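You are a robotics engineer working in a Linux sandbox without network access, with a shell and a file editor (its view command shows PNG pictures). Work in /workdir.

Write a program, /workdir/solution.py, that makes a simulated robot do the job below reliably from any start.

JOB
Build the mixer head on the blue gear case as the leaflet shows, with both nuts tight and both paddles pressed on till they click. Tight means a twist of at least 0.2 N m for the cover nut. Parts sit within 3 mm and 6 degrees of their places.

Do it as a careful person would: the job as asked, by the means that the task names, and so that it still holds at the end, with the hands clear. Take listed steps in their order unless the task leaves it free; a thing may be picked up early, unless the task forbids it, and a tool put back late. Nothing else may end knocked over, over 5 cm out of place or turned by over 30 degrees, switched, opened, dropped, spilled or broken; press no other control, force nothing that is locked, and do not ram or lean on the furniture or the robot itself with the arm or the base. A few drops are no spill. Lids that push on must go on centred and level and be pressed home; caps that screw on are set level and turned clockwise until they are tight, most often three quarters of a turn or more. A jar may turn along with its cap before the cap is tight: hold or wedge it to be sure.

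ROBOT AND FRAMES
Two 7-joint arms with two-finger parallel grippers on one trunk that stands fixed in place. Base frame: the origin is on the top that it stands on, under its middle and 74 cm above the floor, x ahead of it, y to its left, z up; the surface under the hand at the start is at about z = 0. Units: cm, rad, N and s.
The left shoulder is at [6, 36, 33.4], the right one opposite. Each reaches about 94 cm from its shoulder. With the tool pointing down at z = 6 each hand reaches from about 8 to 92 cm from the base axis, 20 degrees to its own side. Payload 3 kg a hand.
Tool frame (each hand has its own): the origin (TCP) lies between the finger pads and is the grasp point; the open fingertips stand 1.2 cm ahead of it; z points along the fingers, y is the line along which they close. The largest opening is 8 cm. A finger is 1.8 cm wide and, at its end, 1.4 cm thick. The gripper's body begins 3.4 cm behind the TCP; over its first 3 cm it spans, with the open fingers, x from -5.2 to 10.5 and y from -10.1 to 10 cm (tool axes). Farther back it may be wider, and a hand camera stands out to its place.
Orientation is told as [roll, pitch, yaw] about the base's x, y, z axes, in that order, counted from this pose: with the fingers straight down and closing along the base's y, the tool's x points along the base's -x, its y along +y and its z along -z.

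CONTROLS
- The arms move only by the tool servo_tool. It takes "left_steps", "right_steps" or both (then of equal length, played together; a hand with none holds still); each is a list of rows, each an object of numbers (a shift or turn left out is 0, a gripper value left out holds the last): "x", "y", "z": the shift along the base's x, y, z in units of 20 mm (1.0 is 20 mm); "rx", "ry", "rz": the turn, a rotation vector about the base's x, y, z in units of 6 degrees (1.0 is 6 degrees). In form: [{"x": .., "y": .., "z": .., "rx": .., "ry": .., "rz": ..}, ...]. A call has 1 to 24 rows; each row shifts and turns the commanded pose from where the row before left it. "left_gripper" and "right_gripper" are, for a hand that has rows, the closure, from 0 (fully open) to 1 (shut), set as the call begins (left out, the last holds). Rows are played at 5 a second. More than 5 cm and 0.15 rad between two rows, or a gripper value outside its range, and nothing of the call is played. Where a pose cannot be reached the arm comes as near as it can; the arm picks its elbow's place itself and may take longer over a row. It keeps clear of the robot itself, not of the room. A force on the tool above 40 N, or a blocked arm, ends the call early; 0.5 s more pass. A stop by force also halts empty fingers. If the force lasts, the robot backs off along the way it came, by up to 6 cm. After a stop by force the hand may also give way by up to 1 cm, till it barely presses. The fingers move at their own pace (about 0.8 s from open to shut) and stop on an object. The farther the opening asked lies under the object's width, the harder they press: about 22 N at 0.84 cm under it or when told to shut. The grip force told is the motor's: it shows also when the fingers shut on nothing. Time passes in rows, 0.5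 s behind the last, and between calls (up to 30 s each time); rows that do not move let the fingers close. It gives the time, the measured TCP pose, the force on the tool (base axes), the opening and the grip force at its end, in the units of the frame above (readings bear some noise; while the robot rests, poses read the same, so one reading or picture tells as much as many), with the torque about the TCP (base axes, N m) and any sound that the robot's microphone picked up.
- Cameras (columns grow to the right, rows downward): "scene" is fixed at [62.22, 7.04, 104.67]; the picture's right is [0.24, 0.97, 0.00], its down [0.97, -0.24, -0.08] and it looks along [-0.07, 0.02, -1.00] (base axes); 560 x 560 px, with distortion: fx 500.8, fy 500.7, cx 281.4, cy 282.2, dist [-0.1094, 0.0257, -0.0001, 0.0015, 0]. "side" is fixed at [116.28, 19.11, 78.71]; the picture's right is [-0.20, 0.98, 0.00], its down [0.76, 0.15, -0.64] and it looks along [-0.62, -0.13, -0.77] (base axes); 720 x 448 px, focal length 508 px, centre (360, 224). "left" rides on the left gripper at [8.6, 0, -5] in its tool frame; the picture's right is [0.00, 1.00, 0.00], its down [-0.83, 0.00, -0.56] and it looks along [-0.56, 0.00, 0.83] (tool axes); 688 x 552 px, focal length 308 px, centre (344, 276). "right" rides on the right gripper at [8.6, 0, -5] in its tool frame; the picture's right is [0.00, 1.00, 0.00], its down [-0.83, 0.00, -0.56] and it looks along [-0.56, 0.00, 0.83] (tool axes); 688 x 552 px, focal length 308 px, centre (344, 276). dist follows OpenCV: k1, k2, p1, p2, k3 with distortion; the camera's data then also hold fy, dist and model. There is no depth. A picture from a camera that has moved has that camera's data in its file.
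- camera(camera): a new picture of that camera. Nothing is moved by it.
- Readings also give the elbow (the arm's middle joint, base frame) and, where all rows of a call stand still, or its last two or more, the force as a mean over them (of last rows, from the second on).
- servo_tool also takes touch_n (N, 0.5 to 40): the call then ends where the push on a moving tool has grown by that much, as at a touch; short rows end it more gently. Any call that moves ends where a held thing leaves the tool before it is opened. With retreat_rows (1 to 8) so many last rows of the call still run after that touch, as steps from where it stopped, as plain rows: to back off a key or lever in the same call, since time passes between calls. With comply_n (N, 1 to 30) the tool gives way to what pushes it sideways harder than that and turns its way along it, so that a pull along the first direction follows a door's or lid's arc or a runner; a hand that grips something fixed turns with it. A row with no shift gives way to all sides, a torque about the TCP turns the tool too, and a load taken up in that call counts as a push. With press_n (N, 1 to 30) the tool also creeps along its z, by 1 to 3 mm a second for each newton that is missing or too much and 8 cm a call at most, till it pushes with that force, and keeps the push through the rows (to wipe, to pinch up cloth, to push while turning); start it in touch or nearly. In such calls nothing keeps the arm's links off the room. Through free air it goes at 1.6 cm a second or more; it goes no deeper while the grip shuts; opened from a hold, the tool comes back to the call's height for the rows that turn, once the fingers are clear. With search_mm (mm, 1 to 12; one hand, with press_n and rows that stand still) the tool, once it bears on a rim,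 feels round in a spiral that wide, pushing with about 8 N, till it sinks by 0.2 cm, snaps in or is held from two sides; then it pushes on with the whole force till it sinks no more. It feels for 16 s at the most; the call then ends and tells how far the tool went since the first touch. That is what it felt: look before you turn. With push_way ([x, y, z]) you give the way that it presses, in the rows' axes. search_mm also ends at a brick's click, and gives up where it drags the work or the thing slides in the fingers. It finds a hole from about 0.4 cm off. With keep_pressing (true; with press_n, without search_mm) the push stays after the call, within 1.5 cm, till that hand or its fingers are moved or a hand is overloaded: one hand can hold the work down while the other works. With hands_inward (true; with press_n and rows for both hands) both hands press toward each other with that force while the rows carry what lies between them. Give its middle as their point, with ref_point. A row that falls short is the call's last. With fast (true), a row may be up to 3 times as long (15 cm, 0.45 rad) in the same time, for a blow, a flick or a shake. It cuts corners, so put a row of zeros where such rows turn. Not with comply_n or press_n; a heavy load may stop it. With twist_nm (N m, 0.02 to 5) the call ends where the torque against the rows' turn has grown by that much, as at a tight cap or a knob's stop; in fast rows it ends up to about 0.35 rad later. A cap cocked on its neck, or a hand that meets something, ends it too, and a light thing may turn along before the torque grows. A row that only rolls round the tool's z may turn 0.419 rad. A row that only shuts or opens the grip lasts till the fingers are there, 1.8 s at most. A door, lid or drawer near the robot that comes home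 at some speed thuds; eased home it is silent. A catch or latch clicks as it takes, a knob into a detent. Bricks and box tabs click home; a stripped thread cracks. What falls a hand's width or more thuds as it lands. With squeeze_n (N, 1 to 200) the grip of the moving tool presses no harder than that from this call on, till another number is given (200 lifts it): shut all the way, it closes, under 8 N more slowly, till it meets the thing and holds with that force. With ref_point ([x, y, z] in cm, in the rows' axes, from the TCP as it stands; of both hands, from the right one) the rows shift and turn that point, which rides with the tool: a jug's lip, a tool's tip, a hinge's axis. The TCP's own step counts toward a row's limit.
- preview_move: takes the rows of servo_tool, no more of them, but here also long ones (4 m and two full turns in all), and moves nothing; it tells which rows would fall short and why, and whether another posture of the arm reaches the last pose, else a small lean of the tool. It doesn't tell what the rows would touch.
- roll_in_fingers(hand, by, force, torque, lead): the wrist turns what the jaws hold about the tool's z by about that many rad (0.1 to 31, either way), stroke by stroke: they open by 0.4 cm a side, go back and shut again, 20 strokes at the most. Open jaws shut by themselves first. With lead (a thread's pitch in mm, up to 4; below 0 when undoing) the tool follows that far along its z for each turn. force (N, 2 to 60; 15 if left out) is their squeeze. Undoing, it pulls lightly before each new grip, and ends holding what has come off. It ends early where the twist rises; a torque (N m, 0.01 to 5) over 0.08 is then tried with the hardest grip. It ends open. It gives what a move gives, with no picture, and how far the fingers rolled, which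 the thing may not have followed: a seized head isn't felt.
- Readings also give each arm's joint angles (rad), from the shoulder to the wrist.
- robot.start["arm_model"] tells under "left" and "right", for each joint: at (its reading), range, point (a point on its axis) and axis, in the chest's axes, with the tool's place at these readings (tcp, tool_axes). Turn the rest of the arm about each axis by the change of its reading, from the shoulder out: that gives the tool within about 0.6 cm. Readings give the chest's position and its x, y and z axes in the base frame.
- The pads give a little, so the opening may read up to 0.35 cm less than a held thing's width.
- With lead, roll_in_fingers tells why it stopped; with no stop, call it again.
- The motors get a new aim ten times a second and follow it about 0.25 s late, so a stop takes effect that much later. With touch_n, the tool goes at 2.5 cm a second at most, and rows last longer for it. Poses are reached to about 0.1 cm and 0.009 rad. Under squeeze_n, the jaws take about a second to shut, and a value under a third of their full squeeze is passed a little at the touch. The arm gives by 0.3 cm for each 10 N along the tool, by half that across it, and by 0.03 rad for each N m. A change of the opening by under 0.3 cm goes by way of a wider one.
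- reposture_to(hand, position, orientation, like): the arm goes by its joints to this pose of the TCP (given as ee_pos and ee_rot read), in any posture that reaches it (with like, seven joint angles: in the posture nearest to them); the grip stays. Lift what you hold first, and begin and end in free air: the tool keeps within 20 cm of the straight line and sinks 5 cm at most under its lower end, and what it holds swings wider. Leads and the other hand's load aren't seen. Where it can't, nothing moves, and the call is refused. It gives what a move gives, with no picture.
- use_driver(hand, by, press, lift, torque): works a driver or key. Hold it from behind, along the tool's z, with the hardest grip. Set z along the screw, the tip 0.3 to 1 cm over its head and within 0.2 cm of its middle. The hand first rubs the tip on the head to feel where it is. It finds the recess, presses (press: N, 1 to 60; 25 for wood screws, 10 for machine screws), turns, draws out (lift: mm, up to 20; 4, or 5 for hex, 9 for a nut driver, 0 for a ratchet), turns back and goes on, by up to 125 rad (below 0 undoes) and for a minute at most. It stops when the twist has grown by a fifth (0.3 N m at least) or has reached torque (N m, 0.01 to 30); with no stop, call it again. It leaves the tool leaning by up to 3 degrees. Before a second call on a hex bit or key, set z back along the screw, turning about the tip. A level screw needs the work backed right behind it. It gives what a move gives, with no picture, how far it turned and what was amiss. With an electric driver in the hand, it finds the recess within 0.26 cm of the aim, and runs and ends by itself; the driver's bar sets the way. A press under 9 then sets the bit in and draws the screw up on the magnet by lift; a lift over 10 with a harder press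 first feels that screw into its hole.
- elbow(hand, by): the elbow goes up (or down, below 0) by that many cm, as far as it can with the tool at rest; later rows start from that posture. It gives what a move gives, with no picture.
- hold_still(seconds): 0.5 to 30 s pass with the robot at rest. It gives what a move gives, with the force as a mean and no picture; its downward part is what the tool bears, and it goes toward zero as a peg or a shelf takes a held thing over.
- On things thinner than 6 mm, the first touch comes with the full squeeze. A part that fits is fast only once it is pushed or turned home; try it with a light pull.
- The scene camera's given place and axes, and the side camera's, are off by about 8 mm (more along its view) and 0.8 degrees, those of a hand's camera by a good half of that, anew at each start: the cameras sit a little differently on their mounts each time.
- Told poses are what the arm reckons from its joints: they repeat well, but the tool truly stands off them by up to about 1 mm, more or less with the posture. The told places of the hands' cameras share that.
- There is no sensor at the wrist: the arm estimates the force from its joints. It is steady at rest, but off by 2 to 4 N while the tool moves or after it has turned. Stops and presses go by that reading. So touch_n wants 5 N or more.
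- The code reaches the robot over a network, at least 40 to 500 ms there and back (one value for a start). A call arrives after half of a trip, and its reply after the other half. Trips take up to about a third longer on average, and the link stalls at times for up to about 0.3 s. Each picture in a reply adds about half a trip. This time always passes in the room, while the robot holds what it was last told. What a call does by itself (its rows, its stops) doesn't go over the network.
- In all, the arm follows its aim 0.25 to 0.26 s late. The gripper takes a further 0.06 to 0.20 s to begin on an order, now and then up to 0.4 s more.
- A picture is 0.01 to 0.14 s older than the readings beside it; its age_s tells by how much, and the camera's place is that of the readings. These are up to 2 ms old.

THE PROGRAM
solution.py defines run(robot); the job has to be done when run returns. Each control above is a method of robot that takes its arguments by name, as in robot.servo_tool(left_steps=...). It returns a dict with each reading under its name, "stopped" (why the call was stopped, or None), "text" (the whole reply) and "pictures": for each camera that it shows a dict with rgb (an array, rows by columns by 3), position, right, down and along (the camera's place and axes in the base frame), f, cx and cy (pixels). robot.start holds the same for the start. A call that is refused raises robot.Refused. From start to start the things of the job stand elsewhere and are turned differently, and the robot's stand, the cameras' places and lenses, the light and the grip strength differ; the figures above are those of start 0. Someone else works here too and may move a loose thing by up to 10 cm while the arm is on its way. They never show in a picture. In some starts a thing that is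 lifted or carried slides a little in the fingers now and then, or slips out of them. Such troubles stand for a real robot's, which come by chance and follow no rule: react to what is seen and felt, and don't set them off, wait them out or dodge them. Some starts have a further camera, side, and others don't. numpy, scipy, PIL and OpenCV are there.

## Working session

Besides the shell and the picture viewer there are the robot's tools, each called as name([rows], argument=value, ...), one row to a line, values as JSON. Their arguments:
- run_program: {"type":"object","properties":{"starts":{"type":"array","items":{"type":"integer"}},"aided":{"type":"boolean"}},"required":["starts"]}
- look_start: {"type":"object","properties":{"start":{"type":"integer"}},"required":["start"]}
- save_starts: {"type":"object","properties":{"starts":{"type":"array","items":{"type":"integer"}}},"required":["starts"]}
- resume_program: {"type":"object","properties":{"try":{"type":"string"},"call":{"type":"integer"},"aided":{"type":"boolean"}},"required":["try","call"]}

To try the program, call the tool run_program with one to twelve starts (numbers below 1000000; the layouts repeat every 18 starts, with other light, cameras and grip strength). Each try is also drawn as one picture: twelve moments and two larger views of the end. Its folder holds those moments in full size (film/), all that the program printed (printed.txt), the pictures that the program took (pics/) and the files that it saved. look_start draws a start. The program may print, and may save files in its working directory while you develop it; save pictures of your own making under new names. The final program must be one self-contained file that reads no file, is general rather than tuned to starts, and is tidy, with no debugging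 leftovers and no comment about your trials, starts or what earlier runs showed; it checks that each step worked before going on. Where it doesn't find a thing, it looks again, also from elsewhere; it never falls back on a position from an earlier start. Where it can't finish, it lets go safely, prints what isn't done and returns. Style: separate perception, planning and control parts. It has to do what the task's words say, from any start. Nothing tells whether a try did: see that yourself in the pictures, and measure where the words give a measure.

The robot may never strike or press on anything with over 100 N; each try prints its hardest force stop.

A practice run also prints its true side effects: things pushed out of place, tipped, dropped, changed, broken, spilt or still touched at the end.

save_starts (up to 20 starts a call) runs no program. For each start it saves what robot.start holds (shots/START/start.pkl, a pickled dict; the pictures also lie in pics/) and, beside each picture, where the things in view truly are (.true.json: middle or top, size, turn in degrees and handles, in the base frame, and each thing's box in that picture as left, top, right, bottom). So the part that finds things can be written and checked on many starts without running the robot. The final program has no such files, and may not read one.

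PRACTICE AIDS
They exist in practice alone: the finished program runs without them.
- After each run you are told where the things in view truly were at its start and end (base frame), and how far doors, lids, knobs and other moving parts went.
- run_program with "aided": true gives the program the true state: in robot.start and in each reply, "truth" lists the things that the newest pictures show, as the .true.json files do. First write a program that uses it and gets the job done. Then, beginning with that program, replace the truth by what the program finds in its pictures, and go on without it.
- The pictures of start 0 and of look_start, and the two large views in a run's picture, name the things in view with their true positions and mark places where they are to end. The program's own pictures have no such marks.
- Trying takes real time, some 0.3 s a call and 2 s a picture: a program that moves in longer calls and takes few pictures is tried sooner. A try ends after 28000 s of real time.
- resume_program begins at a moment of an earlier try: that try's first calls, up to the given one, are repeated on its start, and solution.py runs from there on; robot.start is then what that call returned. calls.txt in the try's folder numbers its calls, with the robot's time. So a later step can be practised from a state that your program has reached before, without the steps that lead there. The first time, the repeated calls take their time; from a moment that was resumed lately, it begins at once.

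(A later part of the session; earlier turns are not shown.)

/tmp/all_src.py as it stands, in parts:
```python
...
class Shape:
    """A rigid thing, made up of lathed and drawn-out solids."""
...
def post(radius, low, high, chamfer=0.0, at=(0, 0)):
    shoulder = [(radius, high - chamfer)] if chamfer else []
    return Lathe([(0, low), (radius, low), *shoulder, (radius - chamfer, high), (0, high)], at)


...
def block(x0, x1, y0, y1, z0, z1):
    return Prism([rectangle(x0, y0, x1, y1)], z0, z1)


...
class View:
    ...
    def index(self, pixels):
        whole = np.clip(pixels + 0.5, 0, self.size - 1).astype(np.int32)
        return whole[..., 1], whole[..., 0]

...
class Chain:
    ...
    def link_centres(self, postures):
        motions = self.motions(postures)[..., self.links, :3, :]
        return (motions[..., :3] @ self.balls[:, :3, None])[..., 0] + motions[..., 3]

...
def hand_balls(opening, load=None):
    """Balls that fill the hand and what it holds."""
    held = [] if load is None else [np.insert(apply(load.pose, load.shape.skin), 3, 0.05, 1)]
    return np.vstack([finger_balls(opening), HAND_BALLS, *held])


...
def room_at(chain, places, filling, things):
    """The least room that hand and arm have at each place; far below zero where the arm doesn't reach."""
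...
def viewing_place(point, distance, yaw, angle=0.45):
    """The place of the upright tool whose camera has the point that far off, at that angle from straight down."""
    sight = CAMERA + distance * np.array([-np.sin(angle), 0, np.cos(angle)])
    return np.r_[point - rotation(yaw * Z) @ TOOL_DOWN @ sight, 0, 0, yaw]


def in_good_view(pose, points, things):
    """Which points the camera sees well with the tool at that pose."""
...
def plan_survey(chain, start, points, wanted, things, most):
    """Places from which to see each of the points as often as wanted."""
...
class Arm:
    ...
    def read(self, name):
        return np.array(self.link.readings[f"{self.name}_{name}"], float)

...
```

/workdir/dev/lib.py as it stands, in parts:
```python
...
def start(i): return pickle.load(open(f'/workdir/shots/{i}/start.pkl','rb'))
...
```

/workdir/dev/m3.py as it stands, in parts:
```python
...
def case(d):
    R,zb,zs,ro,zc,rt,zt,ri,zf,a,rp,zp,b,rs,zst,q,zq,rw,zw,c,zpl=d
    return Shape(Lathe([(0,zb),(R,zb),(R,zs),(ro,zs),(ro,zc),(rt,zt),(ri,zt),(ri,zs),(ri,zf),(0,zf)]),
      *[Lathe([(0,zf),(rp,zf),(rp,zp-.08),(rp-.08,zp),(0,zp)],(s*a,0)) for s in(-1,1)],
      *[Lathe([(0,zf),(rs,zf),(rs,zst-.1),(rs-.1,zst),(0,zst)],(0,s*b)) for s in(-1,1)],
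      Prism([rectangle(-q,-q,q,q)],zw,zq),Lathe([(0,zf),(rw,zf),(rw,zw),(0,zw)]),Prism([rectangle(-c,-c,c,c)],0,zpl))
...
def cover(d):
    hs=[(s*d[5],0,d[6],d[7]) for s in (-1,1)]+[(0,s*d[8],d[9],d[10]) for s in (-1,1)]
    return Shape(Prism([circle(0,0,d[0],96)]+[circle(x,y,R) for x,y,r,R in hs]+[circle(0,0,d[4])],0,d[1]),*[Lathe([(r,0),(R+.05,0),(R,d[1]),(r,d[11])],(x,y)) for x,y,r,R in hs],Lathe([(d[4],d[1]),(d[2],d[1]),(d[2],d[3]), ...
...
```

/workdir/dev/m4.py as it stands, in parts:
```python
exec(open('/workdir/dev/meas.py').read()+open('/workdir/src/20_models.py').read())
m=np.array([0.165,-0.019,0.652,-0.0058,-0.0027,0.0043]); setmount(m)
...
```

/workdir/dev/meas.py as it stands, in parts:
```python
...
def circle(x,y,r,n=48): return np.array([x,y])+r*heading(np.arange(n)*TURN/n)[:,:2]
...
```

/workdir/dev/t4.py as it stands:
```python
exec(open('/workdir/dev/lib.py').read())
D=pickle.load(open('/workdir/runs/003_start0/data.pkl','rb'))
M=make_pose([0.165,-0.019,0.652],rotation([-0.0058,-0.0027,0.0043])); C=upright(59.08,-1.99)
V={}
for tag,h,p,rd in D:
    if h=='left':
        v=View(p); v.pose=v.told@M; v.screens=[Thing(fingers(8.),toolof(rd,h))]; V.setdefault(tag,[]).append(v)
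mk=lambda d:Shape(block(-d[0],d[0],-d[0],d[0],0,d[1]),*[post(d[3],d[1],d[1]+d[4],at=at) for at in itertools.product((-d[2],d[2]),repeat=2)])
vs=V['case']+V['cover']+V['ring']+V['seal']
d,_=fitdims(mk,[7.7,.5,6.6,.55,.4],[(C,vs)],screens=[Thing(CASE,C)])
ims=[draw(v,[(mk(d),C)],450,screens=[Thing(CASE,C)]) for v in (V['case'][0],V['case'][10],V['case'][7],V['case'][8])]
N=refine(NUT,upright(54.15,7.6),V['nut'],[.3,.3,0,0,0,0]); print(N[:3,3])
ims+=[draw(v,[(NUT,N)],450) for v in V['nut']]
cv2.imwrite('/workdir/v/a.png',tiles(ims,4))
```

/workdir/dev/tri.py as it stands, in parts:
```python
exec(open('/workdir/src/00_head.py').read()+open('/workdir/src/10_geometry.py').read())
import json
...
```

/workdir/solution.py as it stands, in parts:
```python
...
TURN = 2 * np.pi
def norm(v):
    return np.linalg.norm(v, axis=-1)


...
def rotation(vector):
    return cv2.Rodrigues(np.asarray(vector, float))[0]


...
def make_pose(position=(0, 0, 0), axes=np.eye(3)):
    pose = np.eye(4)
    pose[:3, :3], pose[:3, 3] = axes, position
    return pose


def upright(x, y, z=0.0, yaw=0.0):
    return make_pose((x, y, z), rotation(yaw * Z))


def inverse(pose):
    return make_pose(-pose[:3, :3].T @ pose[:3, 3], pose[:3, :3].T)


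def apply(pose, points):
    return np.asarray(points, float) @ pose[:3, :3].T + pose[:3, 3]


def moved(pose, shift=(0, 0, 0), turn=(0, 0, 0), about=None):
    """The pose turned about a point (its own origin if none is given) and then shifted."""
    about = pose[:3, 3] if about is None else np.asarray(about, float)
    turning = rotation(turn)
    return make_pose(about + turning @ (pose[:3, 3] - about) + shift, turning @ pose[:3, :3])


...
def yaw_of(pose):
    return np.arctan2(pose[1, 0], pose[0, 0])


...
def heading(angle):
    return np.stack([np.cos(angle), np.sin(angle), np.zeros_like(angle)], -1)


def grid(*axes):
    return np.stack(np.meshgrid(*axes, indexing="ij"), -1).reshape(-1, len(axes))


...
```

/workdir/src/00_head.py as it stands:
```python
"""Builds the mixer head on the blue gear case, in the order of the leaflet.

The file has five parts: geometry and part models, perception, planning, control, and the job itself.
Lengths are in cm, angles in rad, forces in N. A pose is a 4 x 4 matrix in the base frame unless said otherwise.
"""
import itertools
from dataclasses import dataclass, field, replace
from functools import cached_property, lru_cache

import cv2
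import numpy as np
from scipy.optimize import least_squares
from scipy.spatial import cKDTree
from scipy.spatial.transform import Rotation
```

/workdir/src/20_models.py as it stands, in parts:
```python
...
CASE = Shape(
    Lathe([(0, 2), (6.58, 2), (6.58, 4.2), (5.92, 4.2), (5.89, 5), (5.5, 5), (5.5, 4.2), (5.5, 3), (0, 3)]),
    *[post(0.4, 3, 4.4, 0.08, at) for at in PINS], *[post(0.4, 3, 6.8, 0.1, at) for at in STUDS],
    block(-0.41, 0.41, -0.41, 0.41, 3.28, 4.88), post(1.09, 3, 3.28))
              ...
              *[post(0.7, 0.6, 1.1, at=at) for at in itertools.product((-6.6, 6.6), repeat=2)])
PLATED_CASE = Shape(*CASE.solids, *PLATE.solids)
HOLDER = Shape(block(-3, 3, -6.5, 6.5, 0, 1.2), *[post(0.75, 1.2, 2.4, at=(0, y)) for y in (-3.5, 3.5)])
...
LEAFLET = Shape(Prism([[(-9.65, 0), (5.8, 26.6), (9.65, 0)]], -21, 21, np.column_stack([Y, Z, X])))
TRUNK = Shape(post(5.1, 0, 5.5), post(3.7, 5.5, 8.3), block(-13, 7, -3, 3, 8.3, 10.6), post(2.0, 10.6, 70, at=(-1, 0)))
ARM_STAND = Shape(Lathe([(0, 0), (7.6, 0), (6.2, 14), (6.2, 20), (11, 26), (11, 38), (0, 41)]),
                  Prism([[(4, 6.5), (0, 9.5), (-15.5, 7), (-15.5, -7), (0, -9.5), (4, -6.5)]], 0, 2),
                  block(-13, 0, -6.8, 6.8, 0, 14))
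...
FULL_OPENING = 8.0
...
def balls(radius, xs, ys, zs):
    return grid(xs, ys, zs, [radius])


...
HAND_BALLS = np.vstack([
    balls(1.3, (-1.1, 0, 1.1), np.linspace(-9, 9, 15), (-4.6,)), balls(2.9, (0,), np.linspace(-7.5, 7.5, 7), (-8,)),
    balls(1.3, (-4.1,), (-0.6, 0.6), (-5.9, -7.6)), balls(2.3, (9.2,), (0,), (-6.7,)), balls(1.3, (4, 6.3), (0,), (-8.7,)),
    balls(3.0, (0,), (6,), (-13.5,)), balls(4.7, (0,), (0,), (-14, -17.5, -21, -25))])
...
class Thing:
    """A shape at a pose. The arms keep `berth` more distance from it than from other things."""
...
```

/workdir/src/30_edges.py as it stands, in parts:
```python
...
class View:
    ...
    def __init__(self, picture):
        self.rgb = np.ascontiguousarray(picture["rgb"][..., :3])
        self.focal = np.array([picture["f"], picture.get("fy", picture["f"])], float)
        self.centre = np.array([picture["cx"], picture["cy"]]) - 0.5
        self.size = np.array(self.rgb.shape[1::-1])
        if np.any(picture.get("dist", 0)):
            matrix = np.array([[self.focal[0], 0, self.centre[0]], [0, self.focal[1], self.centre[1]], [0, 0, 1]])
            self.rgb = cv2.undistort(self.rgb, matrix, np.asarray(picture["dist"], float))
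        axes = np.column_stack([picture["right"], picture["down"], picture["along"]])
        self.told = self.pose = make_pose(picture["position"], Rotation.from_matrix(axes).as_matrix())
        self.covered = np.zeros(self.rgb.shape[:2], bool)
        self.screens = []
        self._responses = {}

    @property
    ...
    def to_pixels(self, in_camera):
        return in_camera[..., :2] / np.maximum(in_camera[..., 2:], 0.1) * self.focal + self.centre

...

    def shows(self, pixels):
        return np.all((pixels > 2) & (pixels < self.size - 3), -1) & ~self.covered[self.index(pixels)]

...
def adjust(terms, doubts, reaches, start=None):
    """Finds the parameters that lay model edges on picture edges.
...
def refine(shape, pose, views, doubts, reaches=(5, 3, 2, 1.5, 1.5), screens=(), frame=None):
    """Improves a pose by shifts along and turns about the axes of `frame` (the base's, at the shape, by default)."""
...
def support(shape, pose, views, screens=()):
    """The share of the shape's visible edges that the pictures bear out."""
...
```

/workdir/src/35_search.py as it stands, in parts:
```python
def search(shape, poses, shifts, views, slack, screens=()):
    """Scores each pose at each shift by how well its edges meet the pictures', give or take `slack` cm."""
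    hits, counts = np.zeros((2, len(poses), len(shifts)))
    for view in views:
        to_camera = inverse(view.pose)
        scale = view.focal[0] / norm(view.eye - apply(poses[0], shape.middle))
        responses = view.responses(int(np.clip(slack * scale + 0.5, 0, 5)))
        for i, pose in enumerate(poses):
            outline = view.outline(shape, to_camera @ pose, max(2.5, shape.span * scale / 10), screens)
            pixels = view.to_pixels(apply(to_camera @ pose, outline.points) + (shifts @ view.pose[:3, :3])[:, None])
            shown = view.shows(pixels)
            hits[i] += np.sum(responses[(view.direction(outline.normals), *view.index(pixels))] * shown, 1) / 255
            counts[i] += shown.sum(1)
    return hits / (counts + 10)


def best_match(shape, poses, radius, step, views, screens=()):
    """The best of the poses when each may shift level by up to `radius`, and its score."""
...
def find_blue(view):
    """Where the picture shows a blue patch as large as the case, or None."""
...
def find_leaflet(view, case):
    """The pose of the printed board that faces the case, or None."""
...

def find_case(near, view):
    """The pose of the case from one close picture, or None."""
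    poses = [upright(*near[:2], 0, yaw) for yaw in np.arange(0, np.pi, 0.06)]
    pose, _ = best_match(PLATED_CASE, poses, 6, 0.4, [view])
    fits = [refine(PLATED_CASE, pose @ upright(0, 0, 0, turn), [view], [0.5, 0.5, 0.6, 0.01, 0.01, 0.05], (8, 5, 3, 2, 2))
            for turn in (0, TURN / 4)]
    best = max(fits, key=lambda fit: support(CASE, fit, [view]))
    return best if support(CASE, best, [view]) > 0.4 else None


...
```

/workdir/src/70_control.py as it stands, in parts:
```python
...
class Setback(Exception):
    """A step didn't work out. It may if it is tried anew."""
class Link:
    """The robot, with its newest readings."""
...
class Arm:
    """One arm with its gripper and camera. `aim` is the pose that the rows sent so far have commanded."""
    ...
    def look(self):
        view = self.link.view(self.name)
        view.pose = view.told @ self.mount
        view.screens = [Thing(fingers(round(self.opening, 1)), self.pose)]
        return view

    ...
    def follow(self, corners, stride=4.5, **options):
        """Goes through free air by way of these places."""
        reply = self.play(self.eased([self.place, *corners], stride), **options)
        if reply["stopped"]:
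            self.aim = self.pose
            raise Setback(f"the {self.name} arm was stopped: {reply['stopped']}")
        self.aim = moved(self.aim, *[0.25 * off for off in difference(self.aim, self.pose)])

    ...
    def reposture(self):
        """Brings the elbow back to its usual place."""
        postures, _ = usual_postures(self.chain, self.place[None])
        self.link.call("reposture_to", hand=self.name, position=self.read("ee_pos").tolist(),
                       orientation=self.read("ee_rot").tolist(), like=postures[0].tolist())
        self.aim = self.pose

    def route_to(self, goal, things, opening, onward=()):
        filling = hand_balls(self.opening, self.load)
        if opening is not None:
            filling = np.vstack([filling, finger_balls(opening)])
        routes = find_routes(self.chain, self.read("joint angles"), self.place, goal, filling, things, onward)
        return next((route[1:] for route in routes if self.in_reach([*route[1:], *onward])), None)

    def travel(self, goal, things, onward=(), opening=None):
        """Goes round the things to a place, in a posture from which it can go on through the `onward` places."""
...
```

View /workdir/v/a.png

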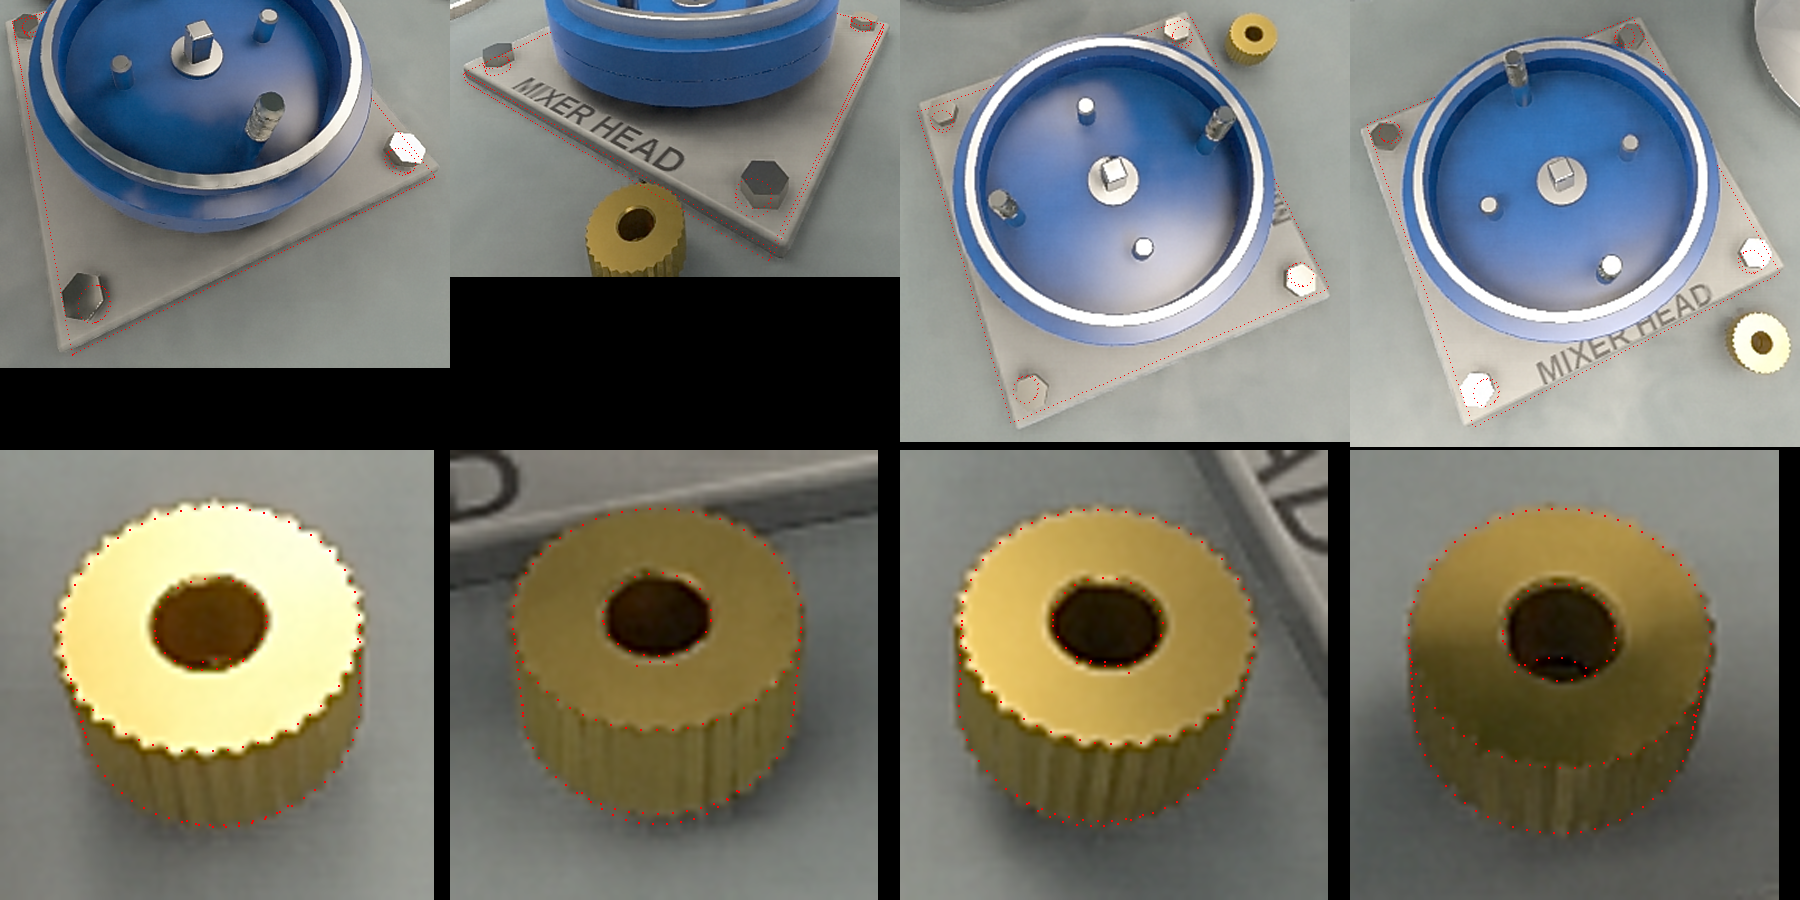

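```bash
cd /workdir && python3 - <<'E'
s=open('dev/t4.py').read()
a=s.index('mk='); b=s.index('vs=')
s=s[:a]+"mk=lambda d:Shape(block(-d[0],d[0],-d[1],d[1],0,d[2]),*[post(d[5],d[2],d[6],at=at) for at in itertools.product((-d[3],d[3]),(-d[4],d[4]))])\n"+s[b:]
s=s.replace('[7.7,.5,6.6,.55,.4]','[7.8,7.55,.8,6.7,6.5,.55,1.2]')
open('dev/t4.py','w').write(s)
E
python3 dev/t4.py;  sed -i 's/\[7.8,7.55,.8,6.7,6.5,.55,1.2\]/[7.55,7.8,.8,6.5,6.7,.55,1.2]/' dev/t4.py; python3 dev/t4.py
```

```text
dims [7.956, 7.436, 0.74, 6.807, 6.307, 0.628, 1.366] support [0.62]
[54.23  7.62  0.  ]
dims [7.783, 7.489, 0.625, 6.543, 6.598, 0.577, 1.217] support [0.42]
[54.23  7.62  0.  ]
```

```bash
cd /workdir && python3 - <<'E'
p='src/20_models.py'; s=open(p).read()
a=s.index('PLATE = '); b=s.index('PLATED_CASE')
s=s[:a]+'''PLATE = Shape(block(-7.97, 7.97, -7.46, 7.46, 0, 0.76),
              *[post(0.63, 0.76, 1.36, at=at) for at in itertools.product((-6.8, 6.8), (-6.3, 6.3))])
'''+s[b:]
open(p,'w').write(s)
p='src/35_search.py'; s=open(p).read()
a=s.index('def find_case')
s=s[:a]+'''def fit_case(pose, view):
    """The case as a camera sees it whose true place isn't known yet."""
    sight = apply(pose, CASE.middle) - view.eye
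    poses = [moved(pose, share * sight) for share in np.arange(-0.08, 0.09, 0.01)]
    pose, _ = best_match(PLATED_CASE, poses, 1.2, 0.15, [view])
    fits = [refine(PLATED_CASE, moved(pose, share * sight), [view], [0.5, 0.5, 0.6, 0.01, 0.01, 0.04])
            for share in (-0.015, 0, 0.015)]
    return max(fits, key=lambda fit: support(PLATED_CASE, fit, [view]))


def find_case(near, view):
    """The pose of the case from one close picture, or None."""
    pose, _ = best_match(PLATED_CASE, [upright(*near[:2], 0, yaw) for yaw in np.arange(0, np.pi, 0.06)], 6, 0.4, [view])
    fits = [fit_case(pose @ upright(0, 0, 0, turn), view) for turn in (0, TURN / 4)]
    best = max(fits, key=lambda fit: support(PLATED_CASE, fit, [view]))
    return best if support(CASE, best, [view]) > 0.4 else None


def calibrate(views, case, mount_doubts, case_doubts):
    """How a camera truly sits on its mount, and the pose of the case, from pictures of the case."""
    def mount_of(values):
        return make_pose(values[:3], rotation(values[3:6]))

    def case_of(values):
        return upright(*(case[:2, 3] + values[6:8]), 0, yaw_of(case) + values[8])

    def placer(view):
        return lambda values: inverse(view.told @ mount_of(values)) @ case_of(values)

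    def misfits(shares):
        return np.r_[shares, np.ravel([apply(placer(view)(shares * doubts), CASE.skin) - apply(fit, CASE.skin)
                                       for view, fit in zip(views, fits)])]

    doubts = np.r_[mount_doubts, case_doubts]
    fits = [inverse(view.pose) @ fit_case(best_match(PLATED_CASE, [case], 5, 0.4, [view])[0], view) for view in views]
    rough = least_squares(misfits, np.zeros(9), loss="soft_l1").x * doubts
    values = adjust([(view, CASE, placer(view), ()) for view in views], doubts, (4, 3, 2, 1.5, 1.5, 1.5), rough)
    return mount_of(values), case_of(values)
'''
open(p,'w').write(s)
E
cat > src/80_bench.py <<'E'


# ======================================================================================================================
# The job
# ======================================================================================================================

class Bench:
    """The arms and what is known of the things round them. One arm works at a time; the other waits at its side."""

    def __init__(self, robot):
        self.link = Link(robot)
        self.arms = [Arm(self.link, name) for name in ("left", "right")]
        self.working = None
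        self.fixtures = [Thing(TRUNK, make_pose(), 0.2)]
        self.fixtures += [Thing(ARM_STAND, upright(*arm.chain.shoulder[:2]), 0.2) for arm in self.arms]
        self.case = self.leaflet = None
        self.parts = []
        self.mounts = {}

    def things(self, *but):
        return [thing for thing in (*self.fixtures, self.case, self.leaflet, *self.parts) if thing and thing not in but]

    @staticmethod
    def waiting_place(arm, swing=0.6):
        bearing = swing * arm.chain.side
        return np.r_[arm.chain.shoulder + 42 * heading(bearing) + 9 * Z, 0, 0, bearing + arm.chain.middle_yaw]

    def use(self, arm):
        """Sends the other arm aside, or both if none is given."""
        if self.working not in (arm, None):
            self.working.travel(self.waiting_place(self.working), self.things())
            self.working.reposture()
        self.working = arm

    def overview(self, camera):
        """A picture from a fixed camera, with the arms blanked out."""
        view = self.link.view(camera)
        view.pose = view.told @ self.mounts.get(camera, make_pose())
        for arm in self.arms:
            view.cover(arm.chain.link_centres(arm.read("joint angles")), arm.chain.balls[:, 3] + 2)
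            view.cover(apply(arm.pose, HAND_BALLS[:, :3]), HAND_BALLS[:, 3] + 3)
        return view

    def find_landmarks(self):
        """Lifts the arms out of the picture and finds the case and the leaflet roughly."""
        cameras = [camera for camera in ("scene", "side") if camera in self.link.robot.start["pictures"]]
        for swing, camera in itertools.product((0.6, 1.0), cameras):
            for arm in self.arms:
                aside = self.waiting_place(arm, swing)
                arm.follow([np.r_[arm.place[:2], aside[2], arm.place[3:]], aside], opening=FULL_OPENING)
            view = self.overview(camera)
            middle = find_blue(view)
            leaflet = None if middle is None else find_leaflet(view, middle)
            if leaflet is not None:
                self.case, self.leaflet = Thing(PLATED_CASE, make_pose(middle), 3), Thing(LEAFLET, leaflet, 4)
                return camera, view
        raise Setback("the gear case and the leaflet weren't found")

    def measure_case(self, arm):
        """Circles the case, to learn where it stands and how the hand's camera sits. Gives the pictures."""
        self.use(arm)
        middle, views = apply(self.case.pose, CASE.middle), []
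        for distance, turn, angle in ((27, 0, 0.45), (16, -2.3, 0.5), (14, -0.8, 0.55), (20, 0.8, 0.3), (15, 2.3, 0.55)):
            yaw = arm.chain.bearing(middle) + arm.chain.middle_yaw + turn
            places = np.array([viewing_place(middle, distance + more, yaw, angle) for more in (0, 2, 4, 8)])
            for place in places[room_at(arm.chain, places, hand_balls(FULL_OPENING), self.things()) > 0.9][:1]:
                arm.travel(place, self.things(), opening=FULL_OPENING)
                views.append(arm.look())
                found = find_case(middle, views[-1]) if self.case.berth else None
                if found is not None:
                    self.case = Thing(PLATED_CASE, upright(*found[:2, 3], 0, yaw_of(found)))
                    middle = apply(self.case.pose, CASE.middle)
        if self.case.berth or len(views) < 3:
            raise Setback(f"the {arm.name} camera got no good look at the gear case")
        arm.mount, self.case.pose = calibrate(views, self.case.pose, [0.6, 0.6, 0.9, 0.01, 0.01, 0.01], [2, 2, 0.05])
        for view in views:
            view.pose = view.told @ arm.mount
        if support(CASE, self.case.pose, views) < 0.45:
            raise Setback(f"the {arm.name} camera's pictures of the gear case don't agree")
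        return views

    def work_area(self, spacing):
        """Points of the table top round the case."""
        points = grid(np.arange(-52, 52, spacing), np.arange(-34, 34, spacing), [0.5])
        points = points @ self.leaflet.pose[:3, :3].T + self.case.pose[:3, 3]
        free = np.all([thing.distance(points) > 0.5 for thing in (*self.fixtures, self.leaflet)], 0)
        return points[free & (points[:, 0] > -4) & (points[:, 0] < 102)]

    def survey(self, arm, points, views, most):
        """Takes pictures until each point is in two of them, as far as this arm gets. Gives the new ones."""
        self.use(arm)
        screens, new = [*self.fixtures, self.case, self.leaflet], []
        wanted = np.full(len(points), 2) - sum(in_good_view(view.tool, points, screens) for view in views)
        for place in plan_survey(arm.chain, arm.place, points, wanted, screens, most):
            with suppress(Setback):
                arm.travel(place, self.things(), opening=FULL_OPENING)
                new.append(arm.look())
        return new

    def get_to_know(self):
        camera, overview = self.find_landmarks()
        views = []
        for arm in sorted(self.arms, key=lambda arm: -self.leaflet.distance(arm.chain.shoulder)):
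            views += self.measure_case(arm)
            if camera not in self.mounts:
                self.mounts[camera], _ = calibrate([overview], self.case.pose, [0.8, 0.8, 1.5] + [0.014] * 3, [0] * 3)
                overview.pose = overview.told @ self.mounts[camera]
                leaflet = find_leaflet(overview, self.case.pose[:3, 3])
                self.leaflet = self.leaflet if leaflet is None else Thing(LEAFLET, leaflet, 1.5)
            points = self.work_area(4)
            nearer = np.argmin([norm(points - other.chain.shoulder) for other in self.arms], 0)
            views += self.survey(arm, points[nearer == self.arms.index(arm)], views, 8)
        return views
E
python3 - <<'E'
p='/workdir/src/00_head.py'; s=open(p).read()
s=s.replace('from dataclasses','from contextlib import suppress\nfrom dataclasses')
open(p,'w').write(s)
p='/workdir/src/70_control.py'; s=open(p).read()
s=s.replace("view.pose = view.told @ self.mount\n","view.pose, view.tool = view.told @ self.mount, self.pose\n")
open(p,'w').write(s)
p='/workdir/src/30_edges.py'; s=open(p).read()
s=s.replace("        self.screens = []\n","        self.screens = []\n        self.tool = None\n")
s=s.replace('''    def shows(self''','''    def cover(self, centres, radii):
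        """Blanks out what these balls hide."""
        mask = self.covered.astype(np.uint8)
        for centre, radius in zip(apply(inverse(self.pose), centres), radii):
            if centre[2] > radius:
                cv2.circle(mask, self.to_pixels(centre).astype(int).tolist(), int(radius * self.focal[0] / centre[2]), 1, -1)
        self.covered = mask.astype(bool)

    def shows(self''')
open(p,'w').write(s)
E
cat > dev/hook.py <<'E'


# ---- development hook
import pickle, time, traceback
np.set_printoptions(suppress=True, precision=2, linewidth=200)
LOG = []
_call = Link.call
def _logged(self, control, **k):
    t = time.time()
    o = _call(self, control, **k)
    r = {a: b for a, b in self.readings.items() if a not in ('pictures', 'arm_model', 'truth')}
    pics = {c: {**p, 'rgb': cv2.imencode('.png', p['rgb'])[1]} for c, p in (o.get('pictures') or {}).items()}
    LOG.append(dict(control=control, args=k, readings=r, pictures=pics, truth=o.get('truth'), real=time.time() - t,
                    where=[f.name for f in traceback.extract_stack()[-8:-1]]))
    if control == 'preview_move' and 'every row' not in o['text']: print('   #%d PREVIEW' % len(LOG), o['text'][:400])
    if o.get('stopped') or 'heard' in o['text'] or 'out of reach' in o['text']:
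        print('   #%d' % len(LOG), 'STOP', o.get('stopped'), [l for l in o['text'].split('\n') if 'heard' in l or 'out of reach' in l])
    return o
Link.call = _logged
_run = run
def run(robot):
    t = time.time()
    try: _run(robot)
    except Exception: print(traceback.format_exc()[-1500:])
    pickle.dump(dict(start={a: b for a, b in robot.start.items()}, log=LOG, **SAVE), open('log.pkl', 'wb'))
    print('calls', len(LOG), 'pics', sum(len(l['pictures']) for l in LOG), 'clock', LOG[-1]['readings']['clock'], 'real %.0f' % (time.time() - t), 'in calls %.0f' % sum(l['real'] for l in LOG))
SAVE = {}
E
cat > dev/e7.py <<'E'

def run(robot):
    b=Bench(robot); views=b.get_to_know(); b.use(None)
    SAVE.update(mounts={**b.mounts,**{a.name:a.mount for a in b.arms}},case=b.case.pose,leaflet=b.leaflet.pose)
    print(b.case.pose[:3,3],round(yaw_of(b.case.pose),3),b.leaflet.pose[:2,3],[a.mount[:3,3] for a in b.arms])
E
cat src/*.py dev/e7.py dev/hook.py > solution.py; python3 -c "import solution"
```

```text
(no output)
```

run_program(starts=[3], aided=true)

```text
start 3: the program ran to its end; ended at 153 s after 85 calls; force stops 0; side effects: none; picture: runs/008_start3/film.png
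truly, at the start (base frame, cm): sun gear middle [10.5, 9.5, 1.8], turned 7.0 degrees; bronze bush middle [24.6, -15.6, 0.8], turned 108.0 degrees; planet gear middle [27.1, -3.8, 2.8], turned 71.0 degrees; shaft seal middle [16.0, -16.5, 0.5], turned -163.0 degrees; bronze bush middle [24.4, -24.8, 0.8], turned -163.0 degrees; planet gear middle [32.9, 5.0, 2.8], turned -117.0 degrees; shaft seal middle [49.8, -5.3, 0.5], turned 49.0 degrees; sealing ring middle [31.7, 25.1, 0.4], turned 0.0 degrees; gear cover middle [58.6, -20.9, 1.1], turned -31.0 degrees; cover nut middle [72.2, -26.9, 0.9], turned 130.0 degrees; mixing paddle middle [51.0, -49.7, 3.6], turned 105.0 degrees; cover nut middle [62.5, -43.8, 0.9], turned 126.0 degrees; mixing paddle middle [56.7, -27.7, 1.1], turned -30.0 degrees; leaflet middle [62.9, 2.5, 13.3], turned -46.0 degrees; paddle holder middle [48.7, -40.0, 1.2], turned -35.0 degrees
truly, at the end (base frame, cm): sun gear middle [10.5, 9.5, 1.8], turned 7.0 degrees; bronze bush middle [24.6, -15.6, 0.8], turned 108.0 degrees; planet gear middle [27.1, -3.8, 2.8], turned 71.0 degrees; shaft seal middle [16.0, -16.5, 0.5], turned -163.0 degrees; bronze bush middle [24.4, -24.8, 0.8], turned -163.0 degrees; planet gear middle [32.9, 5.0, 2.8], turned -117.0 degrees; shaft seal middle [49.8, -5.3, 0.5], turned 49.0 degrees; sealing ring middle [31.7, 25.1, 0.4], turned 0.0 degrees; gear cover middle [58.6, -20.9, 1.1], turned -31.0 degrees; cover nut middle [72.2, -26.9, 0.9], turned 130.0 degrees; mixing paddle middle [51.0, -49.7, 3.6], turned 105.0 degrees; cover nut middle [62.5, -43.8, 0.9], turned 126.0 degrees; mixing paddle middle [56.7, -27.7, 1.1], turned -30.0 degrees
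[ 37.61 -13.29   0.  ] 2.356 [62.88  2.68] [array([ 0.19, -0.15, -0.03]), array([ 0.24, -0.34,  0.11])]
calls 85 pics 25 clock 153.3 real 149 in calls 131
```

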